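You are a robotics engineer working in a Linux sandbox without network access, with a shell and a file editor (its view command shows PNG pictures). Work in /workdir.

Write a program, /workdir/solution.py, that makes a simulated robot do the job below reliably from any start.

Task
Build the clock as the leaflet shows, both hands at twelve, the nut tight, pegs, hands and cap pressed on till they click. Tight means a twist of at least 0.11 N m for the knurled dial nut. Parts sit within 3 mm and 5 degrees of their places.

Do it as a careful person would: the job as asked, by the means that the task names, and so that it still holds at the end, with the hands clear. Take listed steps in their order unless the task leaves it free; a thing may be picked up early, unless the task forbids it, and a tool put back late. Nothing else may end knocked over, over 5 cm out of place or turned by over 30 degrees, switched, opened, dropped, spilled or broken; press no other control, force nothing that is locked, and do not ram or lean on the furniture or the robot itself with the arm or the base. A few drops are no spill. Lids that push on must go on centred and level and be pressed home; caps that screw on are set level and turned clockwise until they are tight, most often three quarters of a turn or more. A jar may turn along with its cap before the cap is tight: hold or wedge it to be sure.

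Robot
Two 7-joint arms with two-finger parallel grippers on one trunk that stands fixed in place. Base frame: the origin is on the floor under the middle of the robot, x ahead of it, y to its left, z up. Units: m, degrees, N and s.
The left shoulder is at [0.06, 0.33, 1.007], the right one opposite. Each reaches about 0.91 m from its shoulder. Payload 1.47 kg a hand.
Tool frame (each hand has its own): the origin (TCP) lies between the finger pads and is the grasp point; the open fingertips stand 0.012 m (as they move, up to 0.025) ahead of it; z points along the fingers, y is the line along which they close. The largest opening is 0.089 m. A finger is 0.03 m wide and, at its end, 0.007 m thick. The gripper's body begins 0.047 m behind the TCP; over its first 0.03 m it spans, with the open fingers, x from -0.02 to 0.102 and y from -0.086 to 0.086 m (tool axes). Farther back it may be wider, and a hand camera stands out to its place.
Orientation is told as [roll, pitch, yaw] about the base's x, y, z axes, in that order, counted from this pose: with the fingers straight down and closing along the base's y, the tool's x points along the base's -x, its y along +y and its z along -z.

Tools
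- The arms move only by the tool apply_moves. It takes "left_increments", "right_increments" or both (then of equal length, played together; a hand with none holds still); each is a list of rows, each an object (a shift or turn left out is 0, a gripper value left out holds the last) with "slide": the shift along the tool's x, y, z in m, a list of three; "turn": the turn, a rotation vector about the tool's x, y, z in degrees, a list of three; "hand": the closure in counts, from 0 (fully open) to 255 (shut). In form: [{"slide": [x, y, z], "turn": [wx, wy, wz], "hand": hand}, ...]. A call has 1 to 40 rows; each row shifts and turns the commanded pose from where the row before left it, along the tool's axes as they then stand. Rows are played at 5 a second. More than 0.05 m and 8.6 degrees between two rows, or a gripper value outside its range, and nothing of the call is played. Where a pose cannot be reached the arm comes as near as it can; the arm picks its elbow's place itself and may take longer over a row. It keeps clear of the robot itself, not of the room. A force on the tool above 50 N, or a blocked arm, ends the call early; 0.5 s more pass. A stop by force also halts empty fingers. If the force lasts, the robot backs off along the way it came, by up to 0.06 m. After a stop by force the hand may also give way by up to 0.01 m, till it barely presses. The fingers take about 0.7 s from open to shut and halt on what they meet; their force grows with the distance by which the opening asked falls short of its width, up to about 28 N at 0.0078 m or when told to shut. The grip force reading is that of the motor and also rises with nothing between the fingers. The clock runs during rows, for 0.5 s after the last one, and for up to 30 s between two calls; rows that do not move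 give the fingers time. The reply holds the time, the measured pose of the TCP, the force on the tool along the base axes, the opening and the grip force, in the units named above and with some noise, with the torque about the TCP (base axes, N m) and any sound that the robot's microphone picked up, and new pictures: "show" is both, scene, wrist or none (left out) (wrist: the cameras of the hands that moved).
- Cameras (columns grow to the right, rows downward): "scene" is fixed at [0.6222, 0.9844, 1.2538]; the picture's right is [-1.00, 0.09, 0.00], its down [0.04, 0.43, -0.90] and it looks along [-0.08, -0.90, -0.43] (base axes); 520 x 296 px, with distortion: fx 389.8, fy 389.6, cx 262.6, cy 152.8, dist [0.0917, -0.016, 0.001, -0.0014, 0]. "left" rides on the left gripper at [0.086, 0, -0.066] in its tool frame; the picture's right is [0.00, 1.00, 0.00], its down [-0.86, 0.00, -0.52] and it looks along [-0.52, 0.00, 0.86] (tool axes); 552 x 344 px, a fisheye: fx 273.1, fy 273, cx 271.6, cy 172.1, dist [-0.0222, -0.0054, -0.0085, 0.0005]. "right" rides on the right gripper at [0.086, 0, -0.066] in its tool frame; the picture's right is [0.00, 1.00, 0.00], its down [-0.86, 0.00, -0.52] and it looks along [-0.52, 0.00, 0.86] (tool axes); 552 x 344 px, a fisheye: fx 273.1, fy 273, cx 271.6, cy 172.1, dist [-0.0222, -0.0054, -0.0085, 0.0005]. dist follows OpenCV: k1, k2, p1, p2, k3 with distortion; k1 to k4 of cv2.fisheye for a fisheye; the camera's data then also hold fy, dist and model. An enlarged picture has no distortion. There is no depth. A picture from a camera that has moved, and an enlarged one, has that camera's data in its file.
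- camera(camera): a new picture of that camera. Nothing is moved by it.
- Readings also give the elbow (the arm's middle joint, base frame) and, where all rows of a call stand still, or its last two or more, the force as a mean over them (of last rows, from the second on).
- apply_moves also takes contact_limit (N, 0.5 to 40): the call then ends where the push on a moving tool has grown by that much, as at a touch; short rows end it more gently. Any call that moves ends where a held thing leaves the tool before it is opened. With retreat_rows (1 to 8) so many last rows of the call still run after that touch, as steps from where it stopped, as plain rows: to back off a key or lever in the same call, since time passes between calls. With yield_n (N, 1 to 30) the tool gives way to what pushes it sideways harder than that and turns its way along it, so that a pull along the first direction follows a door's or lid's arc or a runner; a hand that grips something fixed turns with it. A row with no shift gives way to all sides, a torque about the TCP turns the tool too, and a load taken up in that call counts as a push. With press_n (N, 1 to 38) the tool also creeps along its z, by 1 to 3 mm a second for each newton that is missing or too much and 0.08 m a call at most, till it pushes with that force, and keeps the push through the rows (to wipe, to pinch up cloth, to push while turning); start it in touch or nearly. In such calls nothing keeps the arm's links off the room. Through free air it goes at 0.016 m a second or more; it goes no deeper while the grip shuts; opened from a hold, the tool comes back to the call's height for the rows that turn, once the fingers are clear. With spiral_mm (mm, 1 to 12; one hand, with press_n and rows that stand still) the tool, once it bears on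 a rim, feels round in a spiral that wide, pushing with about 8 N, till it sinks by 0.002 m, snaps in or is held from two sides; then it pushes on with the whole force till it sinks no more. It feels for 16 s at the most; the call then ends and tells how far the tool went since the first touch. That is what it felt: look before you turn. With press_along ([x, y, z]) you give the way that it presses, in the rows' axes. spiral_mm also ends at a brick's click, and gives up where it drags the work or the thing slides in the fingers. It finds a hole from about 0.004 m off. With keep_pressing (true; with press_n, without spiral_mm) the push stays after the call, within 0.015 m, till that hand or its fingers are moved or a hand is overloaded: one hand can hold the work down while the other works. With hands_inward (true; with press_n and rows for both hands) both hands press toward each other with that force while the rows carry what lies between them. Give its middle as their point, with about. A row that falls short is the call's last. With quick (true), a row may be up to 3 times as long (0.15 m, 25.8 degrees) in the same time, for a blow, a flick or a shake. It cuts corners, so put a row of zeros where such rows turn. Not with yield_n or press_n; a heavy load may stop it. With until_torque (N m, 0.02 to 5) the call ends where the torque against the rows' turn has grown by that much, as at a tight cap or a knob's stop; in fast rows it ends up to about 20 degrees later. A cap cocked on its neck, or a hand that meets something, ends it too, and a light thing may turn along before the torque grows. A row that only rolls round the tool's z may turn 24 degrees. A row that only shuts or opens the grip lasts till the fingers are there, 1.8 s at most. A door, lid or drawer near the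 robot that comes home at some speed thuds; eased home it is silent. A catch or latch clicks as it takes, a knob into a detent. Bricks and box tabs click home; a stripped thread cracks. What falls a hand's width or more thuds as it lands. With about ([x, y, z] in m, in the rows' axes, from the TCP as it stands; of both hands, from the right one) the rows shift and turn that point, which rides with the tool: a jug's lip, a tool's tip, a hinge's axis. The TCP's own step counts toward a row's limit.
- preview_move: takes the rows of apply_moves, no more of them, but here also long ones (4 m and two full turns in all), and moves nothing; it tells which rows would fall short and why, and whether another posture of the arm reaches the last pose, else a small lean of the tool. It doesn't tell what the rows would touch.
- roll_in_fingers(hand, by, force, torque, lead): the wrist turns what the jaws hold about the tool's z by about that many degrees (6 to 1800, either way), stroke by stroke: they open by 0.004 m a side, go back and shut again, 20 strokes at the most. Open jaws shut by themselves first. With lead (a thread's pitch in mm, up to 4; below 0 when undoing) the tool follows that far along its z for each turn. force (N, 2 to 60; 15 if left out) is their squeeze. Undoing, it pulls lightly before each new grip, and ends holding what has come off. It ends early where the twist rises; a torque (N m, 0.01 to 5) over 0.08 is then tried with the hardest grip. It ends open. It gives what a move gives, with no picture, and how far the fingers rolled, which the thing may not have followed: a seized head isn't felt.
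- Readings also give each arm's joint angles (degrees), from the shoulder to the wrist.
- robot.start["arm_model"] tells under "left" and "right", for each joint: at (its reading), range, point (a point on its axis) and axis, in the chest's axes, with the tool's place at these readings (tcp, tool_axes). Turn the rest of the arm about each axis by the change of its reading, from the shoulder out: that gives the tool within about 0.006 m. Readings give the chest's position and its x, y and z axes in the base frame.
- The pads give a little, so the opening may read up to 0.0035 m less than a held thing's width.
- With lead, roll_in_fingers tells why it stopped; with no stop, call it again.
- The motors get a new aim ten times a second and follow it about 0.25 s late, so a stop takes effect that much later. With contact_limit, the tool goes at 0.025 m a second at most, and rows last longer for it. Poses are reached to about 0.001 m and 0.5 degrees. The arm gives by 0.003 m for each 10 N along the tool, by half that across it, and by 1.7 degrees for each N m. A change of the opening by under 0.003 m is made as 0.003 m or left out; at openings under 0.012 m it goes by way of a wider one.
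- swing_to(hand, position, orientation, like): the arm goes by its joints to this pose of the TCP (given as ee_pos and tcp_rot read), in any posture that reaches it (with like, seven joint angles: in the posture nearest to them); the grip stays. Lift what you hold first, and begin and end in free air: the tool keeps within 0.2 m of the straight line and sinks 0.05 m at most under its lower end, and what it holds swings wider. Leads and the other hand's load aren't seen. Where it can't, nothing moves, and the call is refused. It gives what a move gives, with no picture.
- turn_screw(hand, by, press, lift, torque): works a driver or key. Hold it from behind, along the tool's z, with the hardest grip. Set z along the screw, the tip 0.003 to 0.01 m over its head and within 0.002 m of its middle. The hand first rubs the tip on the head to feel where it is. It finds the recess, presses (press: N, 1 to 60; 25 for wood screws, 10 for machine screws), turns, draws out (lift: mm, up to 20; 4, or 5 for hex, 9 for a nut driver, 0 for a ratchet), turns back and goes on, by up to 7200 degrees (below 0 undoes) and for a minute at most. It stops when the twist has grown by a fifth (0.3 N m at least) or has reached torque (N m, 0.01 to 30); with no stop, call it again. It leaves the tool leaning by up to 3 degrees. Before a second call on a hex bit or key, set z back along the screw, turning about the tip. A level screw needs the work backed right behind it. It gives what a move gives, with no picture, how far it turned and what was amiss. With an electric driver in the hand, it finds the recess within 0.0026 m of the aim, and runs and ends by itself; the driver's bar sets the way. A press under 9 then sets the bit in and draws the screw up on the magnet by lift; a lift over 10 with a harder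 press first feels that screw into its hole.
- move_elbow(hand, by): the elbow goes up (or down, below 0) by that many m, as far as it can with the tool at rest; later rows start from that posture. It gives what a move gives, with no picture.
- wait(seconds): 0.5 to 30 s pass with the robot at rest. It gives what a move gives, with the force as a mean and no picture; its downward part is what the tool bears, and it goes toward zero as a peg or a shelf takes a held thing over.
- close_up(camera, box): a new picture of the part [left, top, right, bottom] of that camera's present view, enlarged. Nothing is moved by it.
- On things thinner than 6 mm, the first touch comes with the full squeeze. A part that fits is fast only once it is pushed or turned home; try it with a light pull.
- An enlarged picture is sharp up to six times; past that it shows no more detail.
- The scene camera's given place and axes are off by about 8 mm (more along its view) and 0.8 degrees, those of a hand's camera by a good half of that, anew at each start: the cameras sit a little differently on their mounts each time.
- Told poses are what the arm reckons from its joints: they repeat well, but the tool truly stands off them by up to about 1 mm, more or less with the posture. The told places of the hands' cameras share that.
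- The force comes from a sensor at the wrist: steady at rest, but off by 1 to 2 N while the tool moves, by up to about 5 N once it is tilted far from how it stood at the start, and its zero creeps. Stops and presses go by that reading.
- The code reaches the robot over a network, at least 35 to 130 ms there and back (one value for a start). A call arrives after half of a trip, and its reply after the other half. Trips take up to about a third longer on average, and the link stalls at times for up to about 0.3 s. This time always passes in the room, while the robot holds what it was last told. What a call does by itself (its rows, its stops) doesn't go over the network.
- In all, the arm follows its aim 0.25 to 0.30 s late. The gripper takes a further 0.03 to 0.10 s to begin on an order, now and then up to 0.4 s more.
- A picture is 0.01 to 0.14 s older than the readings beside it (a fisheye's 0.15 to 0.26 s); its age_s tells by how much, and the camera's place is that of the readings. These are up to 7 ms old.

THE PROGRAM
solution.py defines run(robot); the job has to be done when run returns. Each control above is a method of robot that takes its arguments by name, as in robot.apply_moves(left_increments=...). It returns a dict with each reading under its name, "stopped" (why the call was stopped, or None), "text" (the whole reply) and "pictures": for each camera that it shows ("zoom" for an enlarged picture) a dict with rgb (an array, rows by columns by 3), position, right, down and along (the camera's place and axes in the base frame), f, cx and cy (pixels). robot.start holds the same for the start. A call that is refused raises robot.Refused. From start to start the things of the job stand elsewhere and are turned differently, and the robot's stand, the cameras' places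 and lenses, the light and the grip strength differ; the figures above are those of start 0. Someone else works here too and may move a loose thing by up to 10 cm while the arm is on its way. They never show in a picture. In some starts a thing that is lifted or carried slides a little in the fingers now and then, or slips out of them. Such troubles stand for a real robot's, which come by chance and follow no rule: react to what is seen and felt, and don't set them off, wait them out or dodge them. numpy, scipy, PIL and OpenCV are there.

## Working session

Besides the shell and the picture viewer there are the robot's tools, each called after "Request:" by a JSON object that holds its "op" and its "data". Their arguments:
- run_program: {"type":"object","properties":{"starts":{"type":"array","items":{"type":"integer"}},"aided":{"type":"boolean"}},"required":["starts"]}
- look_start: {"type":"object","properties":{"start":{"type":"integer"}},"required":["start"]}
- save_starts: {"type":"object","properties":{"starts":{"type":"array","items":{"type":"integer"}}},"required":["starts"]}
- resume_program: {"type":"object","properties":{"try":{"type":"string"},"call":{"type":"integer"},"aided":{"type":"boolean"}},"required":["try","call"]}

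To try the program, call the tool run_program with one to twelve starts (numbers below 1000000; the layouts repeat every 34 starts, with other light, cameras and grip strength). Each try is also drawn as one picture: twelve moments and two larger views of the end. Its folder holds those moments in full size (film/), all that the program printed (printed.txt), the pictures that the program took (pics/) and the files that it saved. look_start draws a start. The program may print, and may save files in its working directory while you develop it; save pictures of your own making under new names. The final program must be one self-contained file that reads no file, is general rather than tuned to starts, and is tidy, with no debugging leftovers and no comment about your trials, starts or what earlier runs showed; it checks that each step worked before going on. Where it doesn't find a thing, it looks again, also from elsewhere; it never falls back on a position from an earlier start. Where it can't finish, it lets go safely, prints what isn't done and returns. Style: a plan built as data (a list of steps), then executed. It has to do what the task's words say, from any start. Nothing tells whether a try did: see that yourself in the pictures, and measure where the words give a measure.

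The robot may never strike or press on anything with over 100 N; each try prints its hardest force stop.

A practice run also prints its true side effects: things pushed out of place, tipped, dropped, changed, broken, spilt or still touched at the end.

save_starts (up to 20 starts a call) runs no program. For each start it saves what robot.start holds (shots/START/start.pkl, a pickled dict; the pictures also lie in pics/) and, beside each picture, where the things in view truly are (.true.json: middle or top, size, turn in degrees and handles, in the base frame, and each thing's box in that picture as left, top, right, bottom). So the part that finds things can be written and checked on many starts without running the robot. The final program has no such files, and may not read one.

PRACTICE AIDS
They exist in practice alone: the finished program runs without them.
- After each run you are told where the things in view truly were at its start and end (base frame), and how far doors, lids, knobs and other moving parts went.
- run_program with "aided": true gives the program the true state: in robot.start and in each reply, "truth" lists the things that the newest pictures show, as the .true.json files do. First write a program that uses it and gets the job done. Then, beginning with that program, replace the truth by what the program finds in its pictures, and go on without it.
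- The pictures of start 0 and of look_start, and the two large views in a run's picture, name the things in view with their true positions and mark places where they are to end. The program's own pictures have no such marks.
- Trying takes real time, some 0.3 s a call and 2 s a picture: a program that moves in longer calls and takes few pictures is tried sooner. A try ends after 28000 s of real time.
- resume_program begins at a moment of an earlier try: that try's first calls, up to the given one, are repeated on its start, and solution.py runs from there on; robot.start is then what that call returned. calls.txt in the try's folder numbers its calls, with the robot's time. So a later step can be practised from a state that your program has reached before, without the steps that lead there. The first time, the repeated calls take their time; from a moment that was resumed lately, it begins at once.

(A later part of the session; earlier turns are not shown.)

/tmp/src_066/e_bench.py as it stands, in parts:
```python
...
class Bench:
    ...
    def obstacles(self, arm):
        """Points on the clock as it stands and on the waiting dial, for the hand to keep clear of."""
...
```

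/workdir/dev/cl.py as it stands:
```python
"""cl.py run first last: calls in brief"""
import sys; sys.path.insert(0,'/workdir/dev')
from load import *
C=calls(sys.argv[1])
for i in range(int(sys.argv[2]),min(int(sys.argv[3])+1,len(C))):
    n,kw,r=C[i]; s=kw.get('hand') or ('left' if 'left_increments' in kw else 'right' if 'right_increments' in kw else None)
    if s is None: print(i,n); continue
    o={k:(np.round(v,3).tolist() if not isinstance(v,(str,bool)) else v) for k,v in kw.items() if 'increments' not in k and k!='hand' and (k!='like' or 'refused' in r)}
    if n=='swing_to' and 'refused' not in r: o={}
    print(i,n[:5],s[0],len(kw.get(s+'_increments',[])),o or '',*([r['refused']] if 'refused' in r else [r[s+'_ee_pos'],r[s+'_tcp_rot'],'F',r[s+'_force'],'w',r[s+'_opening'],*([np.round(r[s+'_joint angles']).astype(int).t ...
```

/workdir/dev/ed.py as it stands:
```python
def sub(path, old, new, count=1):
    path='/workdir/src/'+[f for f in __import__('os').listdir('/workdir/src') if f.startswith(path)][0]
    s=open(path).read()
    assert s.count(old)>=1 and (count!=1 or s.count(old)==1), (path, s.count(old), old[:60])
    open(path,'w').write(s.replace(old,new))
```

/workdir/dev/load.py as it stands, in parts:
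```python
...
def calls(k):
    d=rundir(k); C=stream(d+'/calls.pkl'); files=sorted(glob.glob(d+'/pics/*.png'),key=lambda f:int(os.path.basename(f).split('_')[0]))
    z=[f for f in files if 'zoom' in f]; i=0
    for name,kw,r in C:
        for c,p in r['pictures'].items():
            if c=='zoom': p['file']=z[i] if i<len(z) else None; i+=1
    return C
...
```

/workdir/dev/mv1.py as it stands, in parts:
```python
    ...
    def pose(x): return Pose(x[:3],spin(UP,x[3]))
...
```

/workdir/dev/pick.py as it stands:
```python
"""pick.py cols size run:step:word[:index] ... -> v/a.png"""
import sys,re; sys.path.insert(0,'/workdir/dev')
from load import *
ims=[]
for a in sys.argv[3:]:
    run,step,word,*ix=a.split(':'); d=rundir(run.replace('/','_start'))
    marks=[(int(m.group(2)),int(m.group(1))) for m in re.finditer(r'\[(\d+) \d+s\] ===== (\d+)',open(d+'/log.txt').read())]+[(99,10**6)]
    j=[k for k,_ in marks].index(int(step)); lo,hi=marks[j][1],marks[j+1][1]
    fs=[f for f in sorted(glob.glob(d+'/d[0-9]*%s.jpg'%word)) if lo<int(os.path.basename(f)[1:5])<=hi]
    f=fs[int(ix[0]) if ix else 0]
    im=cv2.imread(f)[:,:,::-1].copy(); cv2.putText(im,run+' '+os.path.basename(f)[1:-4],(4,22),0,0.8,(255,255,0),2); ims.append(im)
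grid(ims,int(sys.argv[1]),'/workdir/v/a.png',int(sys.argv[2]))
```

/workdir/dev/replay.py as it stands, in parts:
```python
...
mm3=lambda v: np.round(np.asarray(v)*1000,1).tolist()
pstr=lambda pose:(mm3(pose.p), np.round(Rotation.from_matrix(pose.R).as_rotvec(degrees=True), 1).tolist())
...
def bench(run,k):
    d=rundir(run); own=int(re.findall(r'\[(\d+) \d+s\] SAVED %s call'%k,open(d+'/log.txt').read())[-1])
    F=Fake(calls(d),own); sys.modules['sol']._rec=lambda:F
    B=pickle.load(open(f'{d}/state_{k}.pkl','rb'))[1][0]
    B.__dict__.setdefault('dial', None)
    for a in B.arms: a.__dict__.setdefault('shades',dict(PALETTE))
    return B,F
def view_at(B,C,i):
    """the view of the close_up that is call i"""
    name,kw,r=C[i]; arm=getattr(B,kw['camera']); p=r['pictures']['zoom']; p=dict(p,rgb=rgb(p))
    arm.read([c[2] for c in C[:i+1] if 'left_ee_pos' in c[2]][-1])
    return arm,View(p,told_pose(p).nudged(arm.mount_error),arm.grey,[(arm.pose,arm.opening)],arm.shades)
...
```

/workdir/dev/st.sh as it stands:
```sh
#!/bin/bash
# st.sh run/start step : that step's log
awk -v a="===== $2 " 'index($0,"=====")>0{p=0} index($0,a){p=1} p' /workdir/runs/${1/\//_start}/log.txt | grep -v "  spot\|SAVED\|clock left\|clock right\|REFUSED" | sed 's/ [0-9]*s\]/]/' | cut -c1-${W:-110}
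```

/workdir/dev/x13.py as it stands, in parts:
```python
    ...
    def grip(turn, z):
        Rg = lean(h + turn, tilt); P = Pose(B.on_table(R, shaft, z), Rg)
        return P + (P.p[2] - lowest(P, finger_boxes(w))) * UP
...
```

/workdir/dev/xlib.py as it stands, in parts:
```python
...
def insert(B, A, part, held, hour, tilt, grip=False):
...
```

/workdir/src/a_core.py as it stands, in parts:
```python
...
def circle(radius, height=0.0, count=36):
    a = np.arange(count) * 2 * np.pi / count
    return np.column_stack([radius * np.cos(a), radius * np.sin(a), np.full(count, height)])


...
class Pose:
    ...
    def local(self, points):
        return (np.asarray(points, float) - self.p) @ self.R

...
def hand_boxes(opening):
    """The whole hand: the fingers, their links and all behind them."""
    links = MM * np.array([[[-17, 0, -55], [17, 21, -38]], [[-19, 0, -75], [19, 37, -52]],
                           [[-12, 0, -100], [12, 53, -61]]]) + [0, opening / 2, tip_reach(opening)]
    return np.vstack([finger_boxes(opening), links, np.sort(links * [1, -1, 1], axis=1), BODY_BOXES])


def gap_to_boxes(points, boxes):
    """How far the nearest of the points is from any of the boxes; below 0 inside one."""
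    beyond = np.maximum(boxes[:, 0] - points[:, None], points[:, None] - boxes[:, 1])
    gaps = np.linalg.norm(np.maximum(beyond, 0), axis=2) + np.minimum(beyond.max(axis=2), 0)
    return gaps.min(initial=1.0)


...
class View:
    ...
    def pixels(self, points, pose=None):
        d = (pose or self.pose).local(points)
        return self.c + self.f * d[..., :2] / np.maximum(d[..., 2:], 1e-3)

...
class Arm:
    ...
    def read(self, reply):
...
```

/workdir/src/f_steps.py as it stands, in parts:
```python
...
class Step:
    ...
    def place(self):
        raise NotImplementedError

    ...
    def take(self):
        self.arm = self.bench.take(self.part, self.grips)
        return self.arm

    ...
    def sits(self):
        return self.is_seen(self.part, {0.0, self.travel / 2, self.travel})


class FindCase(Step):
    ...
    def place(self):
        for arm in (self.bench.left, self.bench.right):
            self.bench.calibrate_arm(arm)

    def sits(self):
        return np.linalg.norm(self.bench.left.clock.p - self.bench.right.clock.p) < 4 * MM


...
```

```bash
cd /workdir; W=170 dev/st.sh 067/177 19 | head -30; echo; W=170 dev/st.sh 067/189 19 | head -70
```

```text
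[1246] ===== 19 screw the nut tight cpu 54
[1274] inspect nut ([687.2, -414.9, 730.6], [0.8, -0.4, -1.7]) tilt 1 0.89 24.5
[1277] close [0.4, -0.1, 0.0] 0.8 w 18.8 cost 0.45 ([-14.5, 0.0, 26.8], [-144.7, 68.7, -41.5])
[1282] picked [-0.4, -0.1, 0.1] w 18.4 [-0.1  0.8  1.1] 27.8
[1283] weight [-0.1 -0.3  0. ]
[1284] TROUBLE the nut is not in the fingers
[1293] sits ([0.5, 0.2, 0.1], [-0.0, 0.0, 0.3]) 1.0 3.5
[1302] face -0.2
[1304] TROUBLE the nut is not in the fingers
[1360] inspect nut ([600.6, -298.2, 739.4], [-0.9, 0.0, 2.0]) tilt 1 0.7 5.2
[1522] inspect nut ([652.7, -253.2, 739.2], [-0.5, 0.2, -2.1]) tilt 1 0.68 5.4
[1555] inspect nut ([600.6, -298.3, 739.2], [-1.5, 0.2, 2.1]) tilt 1 0.68 5.4
[1555] TROUBLE no nut is found
[1565] sits ([0.1, 0.2, 0.3], [-0.0, 0.0, -0.0]) 1.0 5.6
[1573] face 0.1
[1575] TROUBLE the nut is not in the fingers
[1782] TROUBLE no nut is found
[1792] sits ([0.3, 0.2, 0.3], [-0.0, 0.0, -0.1]) 1.0 5.8
[1800] face 0.0
[1803] TROUBLE the nut is not in the fingers
[1859] inspect nut ([600.5, -298.4, 738.9], [-1.8, -0.1, -0.5]) tilt 2 0.65 5.4
[1870] inspect nut ([653.9, -207.0, 739.3], [-0.4, 0.3, 2.5]) tilt 0 0.69 5.3
[2010] inspect nut ([600.7, -298.2, 739.4], [-1.1, 0.2, 2.0]) tilt 1 0.68 5.1
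[2010] TROUBLE no nut is found
[2020] sits ([0.4, -0.9, 0.4], [0.0, 0.0, -0.1]) 1.0 5.8
[2026] face 0.1
[2030] TROUBLE the nut is not in the fingers
[2064] inspect nut ([600.6, -298.1, 739.1], [0.7, -0.5, 0.2]) tilt 1 0.69 5.2
[2237] inspect nut ([600.7, -298.1, 739.2], [-2.5, 0.3, -1.4]) tilt 2 0.64 5.1
[2237] TROUBLE no nut is found

[1237] ===== 19 screw the nut tight cpu 50
[1259] inspect nut ([823.1, -197.1, 752.5], [-123.6, -14.1, -117.4]) tilt 93 0.29 21.8
[1276] inspect nut ([823.6, -273.4, 746.6], [0.6, -0.6, 2.3]) tilt 1 0.88 33.2
[1279] close [0.0, -0.2, 0.0] 0.96 w 19.3 cost 1.90 ([-17.8, 0.0, 28.7], [-132.3, 72.9, -50.3])
[1282] picked [0.7, 1.6, 2.1] w 0.0 [-0.4  0.5  2.8] 23.3
[1282] TROUBLE the nut is not in the fingers
[1291] sits ([0.0, -1.1, 0.1], [0.0, 0.0, -0.1]) 1.0 4.8
[1302] face -0.9
[1304] TROUBLE the nut is not in the fingers
[1323] inspect nut ([827.4, -275.5, 746.4], [1.1, -1.0, 1.2]) tilt 1 0.81 33.4
[1323] relocate  gap -2.8
[1329] close [0.3, 0.0, 0.0] 0.97 w 19.0 cost 1.04 ([-15.6, -0.1, 25.8], [161.3, 21.7, 64.9])
[1332] picked [0.2, -0.7, 2.4] w 23.5 [-1.  -1.   3.7] 27.5
[1332] TROUBLE the nut is not in the fingers
[1344] sits ([-1.2, 0.4, 0.1], [-0.0, -0.0, 0.1]) 1.0 4.2
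[1350] face -0.7
[1354] TROUBLE the nut is not in the fingers
[1373] inspect nut ([827.5, -273.5, 746.5], [1.3, -0.8, 2.0]) tilt 2 0.83 31.3
[1373] relocate  gap -3.0
[1379] close [0.6, -0.3, 0.0] 0.69 w 19.1 cost 0.79 ([-13.6, -0.1, 26.9], [-169.2, 21.8, -39.6])
[1383] TROUBLE something is in the way of the nut
[1394] sits ([-0.8, 0.4, 0.0], [-0.0, -0.0, -0.3]) 1.0 4.2
[1400] face -0.9
[1402] TROUBLE the nut is not in the fingers
[1421] inspect nut ([828.1, -273.8, 746.4], [0.9, -0.2, 2.5]) tilt 1 0.85 31.4
[1421] relocate  gap -1.9
[1427] close [0.0, -0.2, 0.0] 0.91 w 19.1 cost 1.36 ([-16.7, 0.0, 24.3], [-118.1, 67.7, -65.9])
[1431] picked [-0.5, 0.3, 0.6] w 19.1 [-0.4  0.   0.5] 27.6
[1432] weight [ 0.  -0.1  0.2]
[1441] laid [730.0, -151.6, 747.5] worth 9.7 [0.5, -0.4, -1.0]
[1455] inspect nut ([731.5, -151.2, 747.0], [1.9, -1.3, 2.3]) tilt 2 0.89 29.3
[1458] close [0.2, -0.1, 0.0] 0.88 w 19.3 cost 0.00 ([-14.5, 0.0, 26.8], [170.9, 19.5, 46.6])
[1462] picked [-0.1, -0.4, 0.1] w 19.1 [0.4 0.1 1.5] 27.7
[1463] weight [0.1 0.  0. ]
[1468] shaft [-0.2, 1.0, 0.0] 0.62
[1469] in hand [-0.5, -0.2, -0.2] [-0.   0.8  0. ] 0.72
[1475] feel [0.0, 0.0, 0.0] [0.1, -0.7, 4.7] through 5.5
[1482] sits ([-0.2, 0.3, -0.2], [-0.0, -0.0, 0.2]) 1.0 9.4
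[1492] face -0.8
[1497] stroke 6 False False [0.08 0.11 0.02] [0.8, -1.3, -0.3]
[1505] stroke 6 False False [-0.03  0.08  0.03] [0.3, -1.6, -0.6]
[1513] stroke 6 False False [0.04 0.03 0.03] [0.8, -1.5, -0.5]
[1521] stroke 6 False False [-0.03 -0.01  0.03] [0.9, -0.6, -0.4]
[1529] stroke 6 False False [0.08 0.15 0.03] [0.7, -0.4, -0.6]
[1537] stroke 6 False False [0.05 0.12 0.03] [0.6, -0.4, -0.4]
[1545] stroke 6 False False [0.09 0.06 0.03] [0.8, -1.5, -0.6]
[1553] stroke 6 False False [0.09 0.14 0.03] [0.6, -0.7, -0.3]
[1561] stroke 6 False False [0.04 0.06 0.04] [0.4, -1.1, -0.8]
[1569] stroke 6 False False [0.11 0.16 0.03] [0.9, -0.6, -0.6]
[1577] stroke 6 False False [0.07 0.17 0.04] [0.5, -0.5, -0.5]
[1584] stroke 6 False False [0.03 0.09 0.04] [1.2, -1.0, -0.5]
[1592] stroke 6 False False [ 0.01 -0.05  0.04] [0.8, -1.0, -0.3]
[1600] stroke 6 False False [0.06 0.15 0.04] [0.2, -0.5, -1.2]
[1608] stroke 6 False False [0.1  0.15 0.03] [0.3, -0.1, -0.3]
[1615] stroke 6 False False [0.08 0.15 0.03] [0.5, 0.0, -0.2]
[1623] stroke 6 False False [0.09 0.17 0.04] [0.8, 0.1, -0.5]
[1631] stroke 6 False False [0.11 0.06 0.05] [1.0, -1.2, -0.8]
[1639] stroke 6 True False [ 0.01  0.03 -0.03] [1.0, -0.1, 0.2]
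[1666] twists [0.07 0.09 0.08 0.1  0.12 0.12 0.11 0.13 0.14 0.16 0.18 0.14 0.21 0.19]
[1666] stroke 6 False True [0.05 0.08 0.21] [0.3, 0.0, -0.3]
```

```bash
cd /workdir; python dev/cl.py 067_start177 1276 1290 | cut -c1-250; python dev/pick.py 4 310 067/177:19:over:0 067/177:19:inspect:0 067/177:19:close:0 067/177:19:over:4 067/189:19:inspect:0 067/189:19:inspect:1 067/189:19:close:0 067/189:19:close:2; python - <<'EOF'
import sys; sys.path.insert(0,'/workdir/dev')
from load import *
C=calls('067_start177')
for i in range(1282,1290): print(i,[l for l in C[i][2]['text'].split('\n') if 'ound' in l or 'stop' in l or 'right_gr' in l])
EOF
```

```text
1276 apply r 6  [0.686, -0.4134, 0.7956] [0.1, 32.0, 127.1] F [-0.3, 0.6, 1.0] w 0.0281 
1277 close_up
1278 apply r 5  [0.6871, -0.4141, 0.7799] [0.1, 32.0, 128.5] F [-0.1, 0.9, 0.8] w 0.0281 
1279 apply r 2  [0.6863, -0.4136, 0.779] [-0.5, 31.9, 128.7] F [-0.1, 0.7, 0.9] w 0.0281 
1280 apply r 2  [0.6869, -0.4132, 0.779] [0.1, 32.0, 129.0] F [0.0, 0.6, 1.0] w 0.0281 
1281 apply r 8 {'contact_limit': 3} [0.6861, -0.4136, 0.7609] [0.1, 32.0, 128.5] F [0.2, 0.8, 0.9] w 0.0281 
1282 apply r 2  [0.6861, -0.4136, 0.7611] [0.1, 32.0, 128.5] F [-0.1, 0.8, 1.1] w 0.0184 
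1283 apply r 6  [0.6859, -0.4139, 0.7645] [0.1, 32.0, 128.5] F [0.1, 0.9, 1.0] w 0.0184 
1284 apply r 3  [0.6861, -0.4135, 0.7787] [0.0, 32.0, 128.5] F [0.0, 0.6, 0.7] w 0.0184 
1285 apply l 2  [0.4585, 0.4807, 1.007] [-0.2, 25.1, 179.9] F [0.0, 0.7, 0.1] w 0.0292 
1286 apply r 2  [0.6862, -0.4135, 0.7785] [0.1, 32.0, 128.5] F [0.0, 0.6, 0.6] w 0.0184 
1287 apply l 3  [0.4585, 0.4807, 1.007] [-0.2, 25.1, 179.9] F [0.1, 0.8, 0.0] w 0.0292 
1288 apply r 10  [0.6859, -0.4139, 0.8566] [0.0, 32.0, 128.5] F [0.0, 0.9, 0.8] w 0.0184 
1289 apply r 1  [0.6857, -0.4146, 0.8662] [0.1, 32.0, 128.5] F [0.0, 0.8, 0.8] w 0.0184 
1290 swing r 0  [0.5962, -0.0307, 0.9309] [0.0, 19.9, -150.5] F [0.2, 0.7, 0.9] w 0.0184 
1282 ['right_grasp_force: 27.8']
1283 ['right_grasp_force: 27.8']
1284 ['right_grasp_force: 3.0']
1285 ['right_grasp_force: 28.1']
1286 ['right_grasp_force: 27.8']
1287 ['right_grasp_force: 27.9']
1288 ['right_grasp_force: 28.3']
1289 ['right_grasp_force: 27.8']
```

View /workdir/v/a.png

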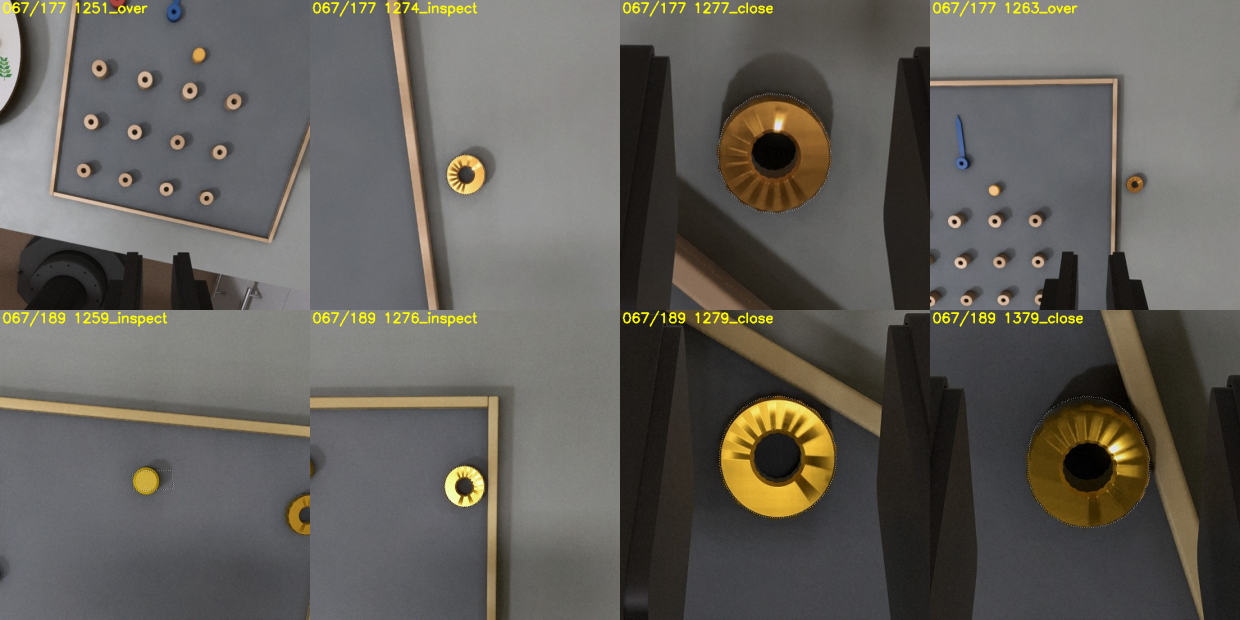

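```bash
cd /workdir; python - <<'EOF'
import sys; sys.path.insert(0,'/workdir/dev')
from ed import sub
sub('f','''        if not (again and self.part and self.sits()):
            self.place()
''','''        held = any(arm.grip and not arm.grip.part.soft for arm in self.bench.arms)
        if held or not (again and self.part and self.sits()):
            self.place()
''')
sub('f','''    missing = False                # from above''','''    missing = True                 # from above''')
sub('f','''    def place(self):
        self.missing = False
''','''    def place(self):
        self.take()
        self.missing = False
''')
EOF
grep -n "TROUBLE\|=====" runs/067_start204/log.txt | grep -B1 TROUBLE | cut -c1-100; grep -B22 -A14 "does not sit" runs/067_start204/log.txt | grep -v "  spot" | cut -c1-170; grep -B4 "in the way" runs/067_start204/log.txt | grep -v "  spot" | cut -c1-170
```

```text
58:[120 148s] ===== 4 put the rubber washer on the shaft cpu 10
103:[161 202s] TROUBLE the part does not sit in its place
--
218:[451 605s] ===== 9 press an orange peg in at 9 cpu 20
225:[476 639s] TROUBLE something is in the way of the orange peg
236:[507 680s] TROUBLE something is in the way of the orange peg
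247:[536 718s] TROUBLE something is in the way of the orange peg
258:[567 757s] TROUBLE something is in the way of the orange peg
269:[598 797s] TROUBLE something is in the way of the orange peg
[123 152s]   pin 0.13
[123 152s]   pin 0.00
[123 152s]   pin 0.00
[134 164s]   pin 0.93
[134 164s]   pin 0.93
[134 164s]   pin 0.93
[134 164s] inspect rubber washer ([537.3, 366.8, 758.3], [0.3, 0.3, 0.5]) tilt 0 0.92 20.6
[137 168s] close [-0.5, 0.0, 0.0] 1.0 w 24.2 cost 0.00 ([-13.2, 0.0, 23.2], [164.9, 5.8, 68.9])
[142 176s] picked [0.3, -0.1, 0.3] w 22.4 [-0.4 -0.1  0.3] 0.5
[143 178s] weight [0. 0. 0.]
[148 184s] shaft [0.1, 0.3, 0.0] 0.64
[154 195s] feel [0.0, 0.0, 0.0] [0.2, 0.6, 1.2] through 9.1
[160 202s] clock left [-0.1, 0.3, 0.0] 0.99
[161 202s] sits ([0.0, 0.0, 0.0], [0.0, 0.0, 0.0]) 0.0 0.3
[161 202s] TROUBLE the part does not sit in its place
[167 209s] clock left [0.2, -0.2, 0.0] 0.98
[168 209s] sits ([0.0, 0.0, 0.0], [0.0, 0.0, 0.0]) 0.0 0.4
[181 224s]   pin 0.00
[181 224s]   pin 0.00
[181 224s]   pin 0.00
[181 224s]   pin 0.22
[181 224s]   pin 0.04
[181 224s]   pin 0.00
[181 224s]   pin 0.19
[181 224s]   pin 0.00
[181 224s]   pin 0.26
[181 224s]   pin 0.00
[181 224s]   pin 0.00
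[181 224s]   pin 0.04
[467 624s] inspect orange peg ([691.5, -75.2, 750.3], [-25.1, -87.1, -25.1]) tilt 90 0.86 34.4
[467 624s] relocate  gap 0.3
[473 635s] close [0.5, -0.3, 0.0] 0.97 w 21.8 cost 1.31 ([-6.5, -0.1, 24.0], [53.8, 57.2, -32.6])
[476 639s] TROUBLE something is in the way of the orange peg
--
[497 664s] inspect orange peg ([691.6, -75.5, 750.0], [-25.1, -86.0, -25.6]) tilt 89 0.79 35.5
[497 664s] relocate  gap -0.9
[503 675s] close [0.2, -0.3, 0.0] 0.87 w 21.8 cost 1.13 ([-6.5, -0.1, 22.0], [51.1, 70.6, -39.5])
[507 680s] TROUBLE something is in the way of the orange peg
--
[528 703s] inspect orange peg ([691.4, -75.2, 749.8], [-25.1, -87.7, -25.0]) tilt 90 0.85 34.2
[528 703s] relocate  gap 0.3
[534 715s] close [0.3, -0.4, 0.0] 0.98 w 21.8 cost 2.31 ([-6.5, -0.1, 23.9], [53.5, 56.7, -33.0])
[536 718s] TROUBLE something is in the way of the orange peg
--
[557 741s] inspect orange peg ([691.5, -75.3, 750.0], [-25.0, -86.6, -25.4]) tilt 89 0.85 35.1
[557 741s] relocate  gap -1.1
[563 752s] close [0.2, 0.7, 0.0] 1.0 w 19.7 cost 1.04 ([4.9, -0.5, 20.2], [-101.7, 42.1, 100.2])
[567 757s] TROUBLE something is in the way of the orange peg
--
[588 782s] inspect orange peg ([691.5, -75.2, 750.3], [-25.5, -87.1, -25.5]) tilt 90 0.82 34.2
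[588 782s] relocate  gap -1.2
[594 792s] close [0.2, 0.0, 0.0] 0.66 w 19.7 cost 0.97 ([-3.9, 0.5, 20.2], [35.4, 85.1, -35.0])
[598 797s] TROUBLE something is in the way of the orange peg
```

```bash
cd /workdir; W=150 dev/st.sh 067/207 3 | head -60; grep -n "TROUBLE\|=====" runs/067_start186/log.txt | grep -B1 TROUBLE | cut -c1-100
```

```text
[63] ===== 3 put the movement in the case cpu 6
[68] twelve [0.52 0.61 0.3  0.04 0.   0.   0.   0.   0.   0.   0.   0.27]
[71] twelve [0.2  0.45 1.82 0.53 0.11 0.01 0.   0.   0.05 0.   0.   0.  ]
[71] dial ([801.4, 232.0, 789.4], [0.0, -0.2, -2.1]) 37.92830579961926
[89] inspect movement ([655.7, 160.7, 755.0], [0.1, -0.7, -2.2]) tilt 1 0.78 56.4
[92] close [0.0, 0.2, 0.0] 0.0 w 53.7 cost 0.02 ([-11.9, 0.0, 32.3], [-174.8, -0.1, -42.4])
[92] TROUBLE the movement has moved
[103] sits ([0.0, 0.2, 0.1], [-0.0, -0.0, 1.7]) 0.01 0.2
[108] twelve [0.52 0.62 0.3  0.05 0.   0.   0.   0.   0.   0.   0.   0.27]
[111] twelve [0.   0.2  0.45 1.81 0.53 0.12 0.01 0.   0.   0.05 0.   0.  ]
[111] dial ([801.5, 232.1, 789.5], [-0.1, -0.2, -2.1]) 37.98750323706344
[126] inspect movement ([713.9, 169.0, 755.6], [-0.3, 0.0, -0.0]) tilt 0 0.75 20.0
[129] draw out [-34.0, -28.5, 0.0]
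[132] close [0.2, -0.3, 0.0] 0.84 w 3.3 cost 0.00 ([-34.5, 0.0, 61.5], [-169.5, 20.6, -45.4])
[135] picked [-0.7, -0.1, 0.6] w 3.7 [ 0.3 -0.3  0.5] 25.3
[136] weight [-0.2 -0.4  0.7]
[153] inspect movement ([681.3, 140.2, 755.0], [-0.3, -0.7, -0.5]) tilt 1 0.71 56.5
[156] close [-0.3, -0.4, 0.0] 0.7 w 53.7 cost 0.02 ([-11.9, 0.0, 32.3], [174.6, -0.1, 42.5])
[161] picked [0.4, 0.5, -0.5] w 53.3 [ 0.7 -0.1  0.2] 27.8
[162] weight [0.  0.1 0.7]
[168] in hand [0.2, 0.1, 0.0] [ 0.1 -0.8 -0.1] 0.7
[174] feel [0.0, 0.0, 0.0] [0.3, -0.2, 6.1] through 4.5
[179] feel [1.0, 0.6, 0.0] [0.6, -0.3, 6.4] through 4.5
[185] feel [0.0, 1.2, 0.0] [0.4, 0.3, 6.1] through 4.5
[188] feel [-1.0, 0.6, 0.0] [0.5, -0.6, 6.2] through 4.5
[191] feel [-1.0, -0.6, 0.0] [0.1, -0.5, 5.8] through 4.5
[197] feel [0.0, -1.2, 0.0] [0.5, -0.5, 5.9] through 4.5
[200] feel [1.0, -0.6, 0.0] [0.0, 0.1, 5.8] through 4.5
[205] feel [2.3, 0.6, 0.0] [0.5, -0.1, 5.7] through 4.5
[208] feel [1.7, 1.7, 0.0] [0.0, 0.1, 5.9] through 4.5
[213] feel [0.6, 2.3, 0.0] [0.1, 0.0, 5.5] through 4.5
[216] feel [-0.6, 2.3, 0.0] [0.4, -0.3, 5.7] through 4.5
[219] feel [-1.7, 1.7, 0.0] [0.3, 0.2, 5.7] through 4.5
[225] feel [-2.3, 0.6, 0.0] [0.5, -0.4, 5.5] through 4.5
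[230] feel [-2.3, -0.6, 0.0] [0.1, -0.5, 5.4] through 4.5
[235] feel [-1.7, -1.7, 0.0] [0.0, -0.1, 5.7] through 4.5
[241] feel [-0.6, -2.3, 0.0] [-0.1, -0.6, 5.1] through 4.5
[246] feel [0.6, -2.3, 0.0] [0.6, 0.4, 5.3] through 4.5
[252] feel [1.7, -1.7, 0.0] [0.6, -0.4, 5.2] through 4.5
[257] feel [2.3, -0.6, 0.0] [0.0, -0.3, 4.9] through 4.5
[257] TROUBLE the movement does not go into place
[266] sits ([0.0, 0.2, 0.1], [-0.0, -0.0, 2.0]) 0.01 -0.1
[272] laid [675.9, 156.5, 757.2] worth 1.4 [1.1, -0.3, 0.4]
[286] inspect movement ([677.2, 156.4, 755.3], [-0.2, -0.6, -4.9]) tilt 1 0.76 56.6
[289] close [0.1, -0.4, 0.0] 0.73 w 53.7 cost 0.02 ([-11.9, 0.0, 32.3], [174.7, -0.1, 42.5])
[294] picked [-0.5, -0.4, 0.6] w 53.6 [-0.1 -0.5  0.1] 27.8
[295] weight [-0.2 -0.4  0.3]
[301] in hand [-0.2, 0.1, -0.4] [ 0.3 -0.9  0.1] 0.67
[310] feel [0.0, 0.0, 0.0] [0.3, -0.5, 2.3] through 4.5
[317] sits ([0.1, -0.4, 2.2], [0.0, -0.0, -0.1]) 0.83 60.1
284:[662 915s] ===== 11 press a teal peg in at 2 cpu 29
309:[737 1026s] TROUBLE stopped (left hand): the held thing left the tool; the commanded pose is now
310:[738 1027s] TROUBLE stopped in row 1 (left hand): the held thing left the tool; the commanded po
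336:[788 1100s] TROUBLE stopped in row 4 (right hand): the held thing left the tool; the commanded p
359:[840 1167s] TROUBLE the teal peg is not in the fingers
391:[952 1326s] ===== 12 press a teal peg in at 4 cpu 45
403:[979 1367s] TROUBLE the teal peg is not in the fingers
--
492:[1288 1812s] ===== 15 press a teal peg in at 8 cpu 62
506:[1339 1884s] TROUBLE the teal peg has moved
```

```bash
cd /workdir; W=170 dev/st.sh 067/204 4 | grep -v "pin "; python dev/pick.py 4 310 067/204:4:close:0 067/204:4:shaft:0 067/204:4:clock:0 067/204:4:inspect:1 067/204:9:over:0 067/204:9:inspect:0 067/204:9:close:0 067/204:9:close:5; python dev/cl.py 067_start204 141 160 | cut -c1-150; python dev/cl.py 067_start204 473 477 | cut -c1-200; python dev/cl.py 067_start204 564 568 | cut -c1-200; cat src/d_grips.py
```

```text
[120] ===== 4 put the rubber washer on the shaft cpu 10
[134] inspect rubber washer ([537.3, 366.8, 758.3], [0.3, 0.3, 0.5]) tilt 0 0.92 20.6
[137] close [-0.5, 0.0, 0.0] 1.0 w 24.2 cost 0.00 ([-13.2, 0.0, 23.2], [164.9, 5.8, 68.9])
[142] picked [0.3, -0.1, 0.3] w 22.4 [-0.4 -0.1  0.3] 0.5
[143] weight [0. 0. 0.]
[148] shaft [0.1, 0.3, 0.0] 0.64
[154] feel [0.0, 0.0, 0.0] [0.2, 0.6, 1.2] through 9.1
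[161] sits ([0.0, 0.0, 0.0], [0.0, 0.0, 0.0]) 0.0 0.3
[161] TROUBLE the part does not sit in its place
[168] sits ([0.0, 0.0, 0.0], [0.0, 0.0, 0.0]) 0.0 0.4
[192] inspect rubber washer ([596.0, 261.3, 750.2], [0.3, 0.1, -0.1]) tilt 0 1.0 34.0
[195] close [-0.2, 0.1, 0.0] 1.0 w 24.2 cost 0.00 ([-14.9, 0.0, 22.7], [-158.5, 9.8, -77.4])
[198] picked [0.0, -0.1, 1.2] w 18.9 [-0.6  0.   0.6] 1.4
[199] weight [ 0.1 -0.2  0. ]
[204] shaft [-0.2, -0.1, 0.0] 0.63
[210] feel [0.0, 0.0, 0.0] [0.8, -0.1, 0.0] through 9.1
[217] sits ([-0.1, -0.1, 0.4], [0.0, -0.0, -0.4]) 1.0 25.5
[221] ram 0 [0.5, 0.0, -0.5]
[227] sits ([-0.1, 0.0, 0.3], [-0.0, -0.0, 0.1]) 1.0 26.2
141 apply l 7 {'contact_limit': 3} [0.5301, 0.3661, 0.7844] [0.0, 44.7, -175.0] F [-0.3, 0.0, 0.2] w 0.0326 
142 apply l 5  [0.5301, 0.3661, 0.7844] [0.0, 44.7, -175.0] F [-0.4, -0.1, 0.3] w 0.0224 
143 apply l 6  [0.5301, 0.3659, 0.7887] [0.0, 44.7, -175.0] F [-0.5, -0.4, 0.3] w 0.0224 
144 apply l 3  [0.5304, 0.366, 0.8027] [0.0, 44.7, -175.0] F [-0.8, -0.2, 0.2] w 0.0224 
145 apply l 4  [0.5296, 0.3665, 0.8785] [0.0, 44.7, -175.0] F [-0.9, -0.1, -0.2] w 0.0224 
146 swing l 0  [0.6414, 0.0487, 0.8786] [-0.1, 45.4, 154.2] F [-0.9, -0.7, 0.1] w 0.0221 
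147 apply l 5  [0.6414, 0.0511, 0.8375] [-0.1, 45.5, 154.4] F [-0.7, 0.0, 0.6] w 0.0221 
148 close_up
149 apply l 4  [0.6687, 0.0377, 0.838] [0.4, 45.1, 154.7] F [-0.4, -0.3, 0.4] w 0.0221 
150 apply l 3  [0.6693, 0.0372, 0.8323] [-0.1, 45.5, 153.9] F [-0.1, 0.0, 0.2] w 0.0221 
151 apply l 2  [0.669, 0.0371, 0.8322] [-0.1, 45.5, 154.4] F [-0.6, -0.3, 0.4] w 0.0221 
152 apply l 2  [0.6683, 0.0374, 0.8321] [-0.1, 45.4, 154.4] F [-0.7, -0.1, 0.4] w 0.0221 
153 apply l 2  [0.6683, 0.0374, 0.832] [-0.1, 45.4, 154.4] F [-0.5, -0.2, 0.5] w 0.0221 
154 apply l 22 {'contact_limit': 2.5} [0.6689, 0.038, 0.803] [0.1, 45.3, 154.2] F [-0.4, -0.2, 0.3] w 0.0221 
155 apply l 2  [0.6689, 0.0381, 0.8029] [0.1, 45.2, 154.2] F [-0.4, -0.1, 0.3] w 0.0307 
156 apply l 7  [0.6685, 0.0376, 0.8479] [0.1, 45.2, 154.2] F [-0.3, 0.2, 0.0] w 0.0307 
157 apply l 2  [0.6688, 0.0377, 0.878] [0.1, 45.2, 154.3] F [-0.4, -0.3, 0.2] w 0.0307 
158 swing l 0  [0.6168, 0.0601, 0.9476] [0.0, 20.2, 154.1] F [-0.4, 0.1, 0.2] w 0.0307 
159 apply l 4  [0.6173, 0.0587, 0.9478] [0.0, 19.5, 154.6] F [-0.4, -0.1, 0.2] w 0.0307 
160 close_up
473 close_up
474 apply r 5  [0.6926, -0.0796, 0.7928] [0.3, 27.5, -91.6] F [0.5, 0.2, 0.1] w 0.0307 
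475 apply r 2  [0.692, -0.0809, 0.7927] [-0.1, 26.8, -91.3] F [0.5, 0.2, 0.1] w 0.0307 
476 apply r 8 {'contact_limit': 3} [0.6922, -0.0808, 0.7872] [-0.2, 26.9, -91.3] F [0.2, 0.1, 0.9] w 0.0307 stopped in row 5 (right hand): the force on the to
477 apply l 2  [0.4608, 0.4798, 1.0069] [0.1, 25.0, -179.9] F [-0.6, -0.3, 0.3] w 0.0192 
564 apply r 5  [0.6933, -0.0698, 0.7938] [-0.4, -0.1, 102.8] F [1.4, -1.5, 5.9] w 0.0285 
565 apply r 3  [0.6923, -0.0716, 0.7918] [-0.7, 0.0, 102.7] F [2.6, -2.8, 8.9] w 0.0288 
566 apply r 2  [0.6918, -0.0715, 0.7917] [-0.6, 0.0, 102.7] F [4.3, -4.2, 12.0] w 0.0288 
567 apply r 9 {'contact_limit': 3} [0.6937, -0.0699, 0.7933] [-0.8, -0.1, 102.7] F [-0.3, 1.1, 3.1] w 0.0285 stopped in row 3 (right hand): the force on the to
568 apply l 2  [0.4604, 0.4798, 1.0068] [0.1, 25.0, -179.9] F [-0.4, 0.1, 0.2] w 0.0192 


# ---------------------------------------------------------------- choosing a grip

def ceiling(view, scale):
    """How high above the table what each pixel shows may reach: a tray's rim, a socket, or anything else."""
    size = int(10 * MM * scale) | 1
    broad = cv2.morphologyEx(binary_fill_holes(view.colourful()).astype(np.uint8), cv2.MORPH_OPEN,
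                             cv2.getStructuringElement(cv2.MORPH_ELLIPSE, (size, size)))
    painted = np.max([view.tint(colour) for colour in PALETTE if colour not in ("grey", "wood")], axis=0) > 0.4
    return np.where(painted, 60.0, TRAY_FLOOR + np.where(broad, Peg.socket, 5.5))


def surroundings(views, part, pose, table):
    """Points on the things round a part: what is colourful in all views, the last of them from above."""
    solid, top, count = part.solid(pose), views[-1], 0
    floor = np.r_[pose.p[:2], np.vstack(solid)[:, 2].min()]
    across, up = np.arange(-45, 45.1, 1.25), np.arange(1, 29, 1.0)
    cells = floor + MM * np.stack(np.meshgrid(across, across, up), axis=-1)
    filled = sample(top.silhouette(solid, 0.8 * MM), top.pixels(cells)) < 0.5
    filled &= cells[..., 2] < table + part.mm * sample(ceiling(top, top.scale_at(floor)), top.pixels(cells))
    for view in views:
        pixels = view.pixels(cells)
        filled &= ~view.shows(pixels) | (sample(view.colourful(), pixels) > 0.5)
        count = count + view.shows(pixels)
    filled = binary_opening(filled & (count > 1), np.ones((2, 2, 2)))
    return cells[filled & ~binary_erosion(filled)]


def pinch(point, heading, tilt, width, back=None):
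    """The tool's pose at which the pads' lower corners stand either side of a point, so far behind it."""
    R = lean(heading, tilt)
    back = 3 * MM * np.cos(np.radians(2 * tilt)) if back is None else back
    lift = 31 * MM * np.sin(np.radians(max(-tilt, 0)))
    return Pose(point - back * level(heading) + lift * UP - R @ [-15 * MM, 0.0, tip_reach(width)], R)


class Grip:
    """A way to hold a part: its pose in the tool's frame, its width there, and how awkward that is."""

    def __init__(self, part, pose, tool, width, room, cost=0.0, tips=False):
        self.part, self.held, self.width = part, tool.inverse() @ pose, width
        self.opening, self.cost, self.tips, self.source = width + room, cost, tips, pose
        self.ready = False             # whether the part can be fitted from this grip

    def tool(self, pose):
        """Where the tool is when the part has this pose."""
        return pose @ self.held.inverse()

    def upright(self, point, heading):
        """Where the tool is when it leans toward the heading and the part stands upright at the point."""
        R = lean(heading, np.degrees(np.arctan2(self.held.R[0, 2], -self.held.R[2, 2])))
        return Pose(point - R @ self.held.p, R)


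ROOMS = ((9 * MM, 0.0), (4.5 * MM, 0.5))


def upright_grips(part, pose, heading, lows, tilts, back=None):
    """Grips across a part that stands as it is to end; lows and tilts are listed from the best on."""
    width, turns = part.width * part.mm, range(-80, 81, 20) if part.keyed else range(-165, 181, 15)
    return [Grip(part, pose, pinch(pose.p + low * MM * UP, heading + turn, tilt, width, back), width, room,
                 cost + abs(turn) / 100 + 0.3 * lows.index(low) + 0.2 * tilts.index(tilt))
            for turn in turns for low in lows for tilt in tilts for room, cost in ROOMS]


def stem_grips(peg, pose):
    """Grips on the stem of a lying peg that leave its head free for the other hand."""
    width, heading = peg.stem_width * peg.mm, heading_of(pose.R[:, 2])
    return [Grip(peg, pose, pinch(pose.p - 4.8 * peg.mm * UP, heading, 0, width, (31 + gap) * MM),
                 width, 0.8 * room, cost + 0.15 * gap) for gap in (2.5, 5) for room, cost in ROOMS]


def blade_grips(hand, pose):
    """Grips on the blade of an overturned hand that leave its hub free."""
    if not isinstance(hand, Hand) or pose.R[2, 2] > -0.97:
        return []
    width, heading = np.ptp(hand.blade[:, 1]) * hand.mm, heading_of(-pose.R[:, 0])
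    root = pose(hand.mm * np.array([hand.radius, 0, hand.height]))
    return [Grip(hand, pose, pinch(root + 2 * MM * UP, heading, 0, width, (31 + gap) * MM),
                 width, room, cost + 0.15 * gap) for gap in (2.5, 5) for room, cost in ROOMS]


def contacts(points, heading):
    """Where two pads that close across the heading first touch a solid with these corners."""
    across = np.outer((-1, 1), points @ level(heading + 90))
    return np.array([points[side > side.max() - 0.3 * MM].mean(axis=0) for side in across])


def ways_to_pinch(part, pose):
    """Headings across which a part can be pinched, each with the two contacts, the floor under them and a cost."""
    solid, lying = part.solid(pose), is_lying(pose)
    body = np.vstack(solid) if lying else solid[0]
    axis, floor = heading_of(pose.R[:, 2 if lying else 0]), body[:, 2].min()
    ways = [(axis + turn, contacts(body, axis + turn), floor, 0.4 * (lying and turn % 90 > 0))
            for turn in range(0, 360, 15)]
    if isinstance(part, Peg) and not is_upright(pose):
        stem = pose(part.mm * circle(part.stem_width / 2, -8 if lying else -6))
        ways += [(axis + turn, contacts(stem, axis + turn), floor if lying else pose.p[2], 0.0)
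                 for turn in range(0, 360, 180 if lying else 15)]
    return ways


# Leans of the tool, each with how far behind the contacts the pads' lower corners stand (mm).
STANCES = ((0, 15), (0, 4), (0, 27), (-5, 4), (13, 2.5), (27, 2), (45, 0), (58, -1.5))


def loose_grips(part, pose, bearing):
    """Grips that do to carry a part to a free place; some of them can tip it over there."""
    grips, body = [], part.solid(pose)[0]
    for heading, touch, floor, cost in ways_to_pinch(part, pose):
        width, span = np.abs((touch[1] - touch[0]) @ np.column_stack([level(heading + 90), level(heading)]))
        tips = not is_lying(pose) or abs(wrap(heading - heading_of(pose.R[:, 2]))) < 1
        cost += isinstance(part, Washer) * np.ptp(touch[:, 2]) / (3 * MM)
        for (tilt, back), low in product(STANCES, (1.2, 3.2, 5.5) if width > 6 * MM else (1.2,)):
            tool = pinch(np.r_[touch.mean(axis=0)[:2], floor + low * MM], heading, tilt, width,
                         back * MM + span / 2 * np.sign(15 - back))
            on_pads = (np.abs(tool.local(touch)) < [14 * MM, 1, tip_reach(width) - 0.3 * MM]).all()
            if on_pads and gap_to_boxes(tool.local(body), finger_boxes(width + MM)) > 0:
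                awkward = cost + abs(wrap(heading - bearing)) / 400 + abs(back - 15) / 50 + abs(tilt) / 80 + low / 8
                grips += [Grip(part, pose, tool, width, room, awkward + more, tips and tilt < 0)
                          for room, more in ROOMS]
    return grips


def footprint(grip, pose):
    """Points of a part and of the fingertips that open round it."""
    finger = MM * np.vstack([block(np.linspace(-16, 16, 5), (0, 8), (0, -12)), block((-9, 0, 9), (13,), (-12,))])
    fingers = np.vstack([on_finger(finger, grip.opening, sign) for sign in (-1, 1)])
    corners = np.vstack([piece[::max(1, len(piece) // 8)] for piece in grip.part.solid(pose)])
    return np.vstack([grip.tool(pose)(fingers), *np.linspace(pose.p, corners, 4)])


def clearance(grip, things):
    """How far the hand stays from the nearest of the points while it closes for a grip."""
    tool = grip.tool(grip.source)
    boxes = np.vstack([hand_boxes(grip.opening), finger_boxes(grip.width + 2 * MM)])
    low = np.array([lowest(tool, box[None]) for box in boxes]) < things[:, 2].max(initial=0) + 5 * MM
    return gap_to_boxes(tool.local(things), boxes[low])


def best_grip(arm, grips, things, least):
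    """The grip within reach that keeps best clear of the things, if by the least gap; else None."""
    best, most = None, -np.inf
    for grip in sorted(grips, key=lambda grip: grip.cost):
        if 2.0 - grip.cost <= most:
            break
        if arm.reaches(grip.tool(grip.source)):
            gap = clearance(grip, things)
            worth = min(gap / MM, 2.0) - grip.cost
            if gap >= least and worth > most and arm.can_take(grip.tool(grip.source)):
                best, most = grip, worth
    return best
```

View /workdir/v/a.png

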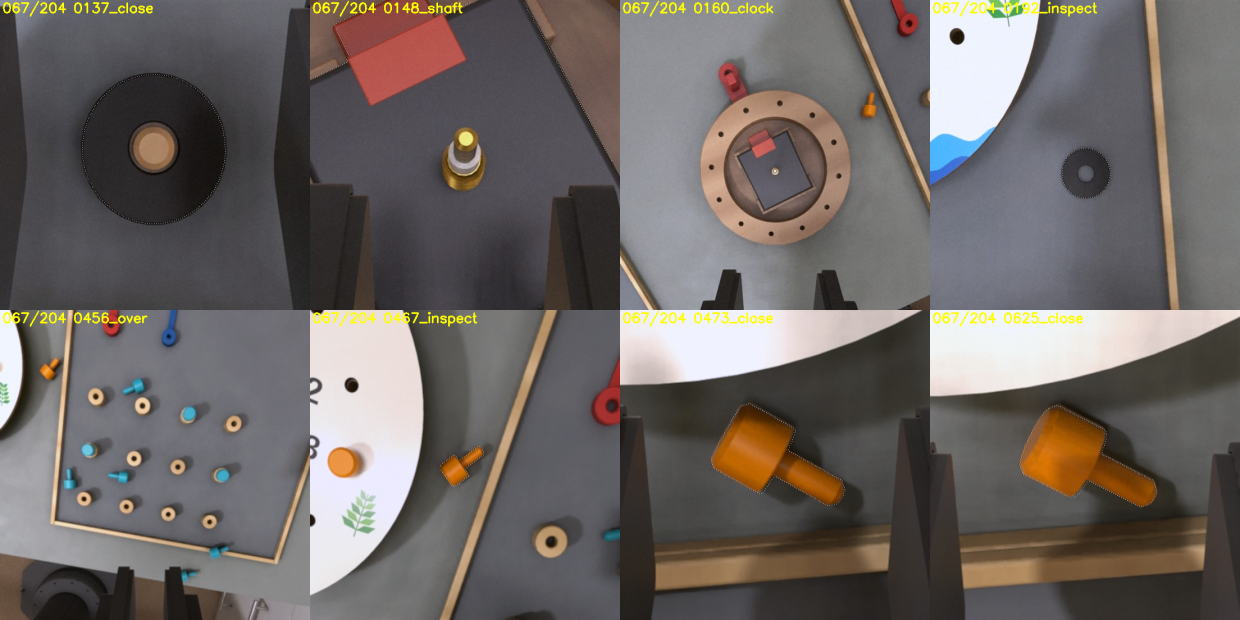

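```bash
cd /workdir; cat > dev/q28.py <<'EOF'
import sys; sys.path.insert(0,'/workdir/dev')
from replay import *
B,F=bench('067_start204',9); C=F.C
print(B.mm,pstr(B.right.clock),pstr(B.left.clock),B.pegs)
ims=[]
for i in (467,473,563):
    arm,v=view_at(B,C,i); im=np.clip(v.rgb,0,255).astype(np.uint8).copy()
    for p in v.pixels(B.obstacles(arm)): cv2.circle(im,tuple(np.clip(p,-9999,9999).astype(int).tolist()),2,(255,0,0),-1)
    ims.append(cv2.resize(im,(400,400)))
cv2.imwrite('v/a.png',np.hstack(ims)[...,::-1])
for i in (476,507,536,564,566,598):
    B.right.read(C[i][2]); a=B.right; O=a.pose.local(B.obstacles(a)); H=hand_boxes(a.opening)
    print(i,mm3(a.pose.p),a.force,a.moment,mm3([gap_to_boxes(O,h[None]) for h in H]))
EOF
python dev/q28.py; grep "clock right\|clock left" runs/067_start204/log.txt | sed -n 8,24p
```

```text
0.0010082277020524019 ([674.1, 32.4, 744.0], [0.0, 0.0, -0.6]) ([674.4, 32.9, 744.7], [0.0, 0.0, -0.6]) {12: 'orange', 3: 'orange', 6: 'orange'}
476 [692.2, -80.8, 787.2] [0.2 0.1 0.9] [-0.03  0.03  0.04] [5.4, 15.0, 17.1, 0.6, 11.6, 12.0, 41.3, 55.2, 64.3, 38.6, 52.6, 61.7, 72.4, 107.4, 87.4, 145.4]
507 [691.8, -74.5, 792.3] [-0.3  0.9  3. ] [0.02 0.06 0.  ] [3.8, 13.2, 15.5, 0.1, 11.1, 10.9, 39.8, 53.8, 62.9, 38.1, 50.0, 61.0, 67.1, 101.6, 77.7, 139.6]
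536 [691.8, -80.8, 787.2] [-0.1 -0.1  0.8] [-0.03  0.02  0.04] [5.3, 14.9, 17.1, 0.6, 11.6, 11.9, 41.3, 55.1, 64.2, 38.6, 52.6, 61.6, 72.3, 107.3, 87.3, 145.3]
564 [693.3, -69.8, 793.8] [ 1.4 -1.5  5.9] [ 0.03 -0.06 -0.03] [0.7, 9.2, 11.3, -0.8, 9.4, 10.8, 34.1, 44.6, 55.8, 36.4, 49.6, 59.5, 62.3, 88.4, 84.2, 127.5]
566 [691.8, -71.5, 791.7] [ 4.3 -4.2 12. ] [ 0.1  -0.16 -0.13] [2.0, 7.4, 11.1, 0.5, 7.4, 10.0, 33.6, 43.5, 54.8, 34.4, 47.9, 57.5, 60.6, 87.2, 82.9, 126.1]
598 [686.3, -69.0, 780.5] [ 0.6  0.2 -1. ] [-0.07  0.06  0.01] [4.2, -2.9, 3.1, 3.8, 0.2, 6.6, 22.6, 35.3, 45.7, 23.2, 33.4, 44.4, 47.1, 81.2, 41.9, 114.3]
[247 327s] clock right [0.0, -0.2, 0.0] 0.99
[275 369s] clock right [0.6, 0.3, 0.0] 1.14
[326 437s] clock right [-0.5, 0.2, 0.0] 1.19
[379 508s] clock right [-0.7, -1.7, 0.0] -0.3
[450 605s] clock left [0.4, 0.1, 0.0] -0.62
[484 650s] clock right [-0.3, -0.2, 0.0] -0.44
[515 691s] clock right [-0.1, 0.1, 0.0] -0.31
[544 729s] clock right [-0.1, 0.2, 0.0] -0.36
[575 768s] clock right [0.4, -0.7, 0.0] -0.76
[606 808s] clock right [-1.5, 4.1, 0.0] -0.97
[707 950s] clock left [0.5, 0.8, 0.0] -0.86
[763 1023s] clock right [-1.3, -0.2, 0.0] -1.31
[816 1088s] clock right [-0.7, -0.1, 0.0] -2.02
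[920 1237s] clock left [-0.3, 0.0, 0.0] -2.33
[944 1270s] clock right [0.1, -0.1, 0.0] -2.27
[994 1333s] clock right [-1.1, -0.4, 0.0] -2.88
[1093 1472s] clock left [0.1, 0.3, 0.0] -2.86
```

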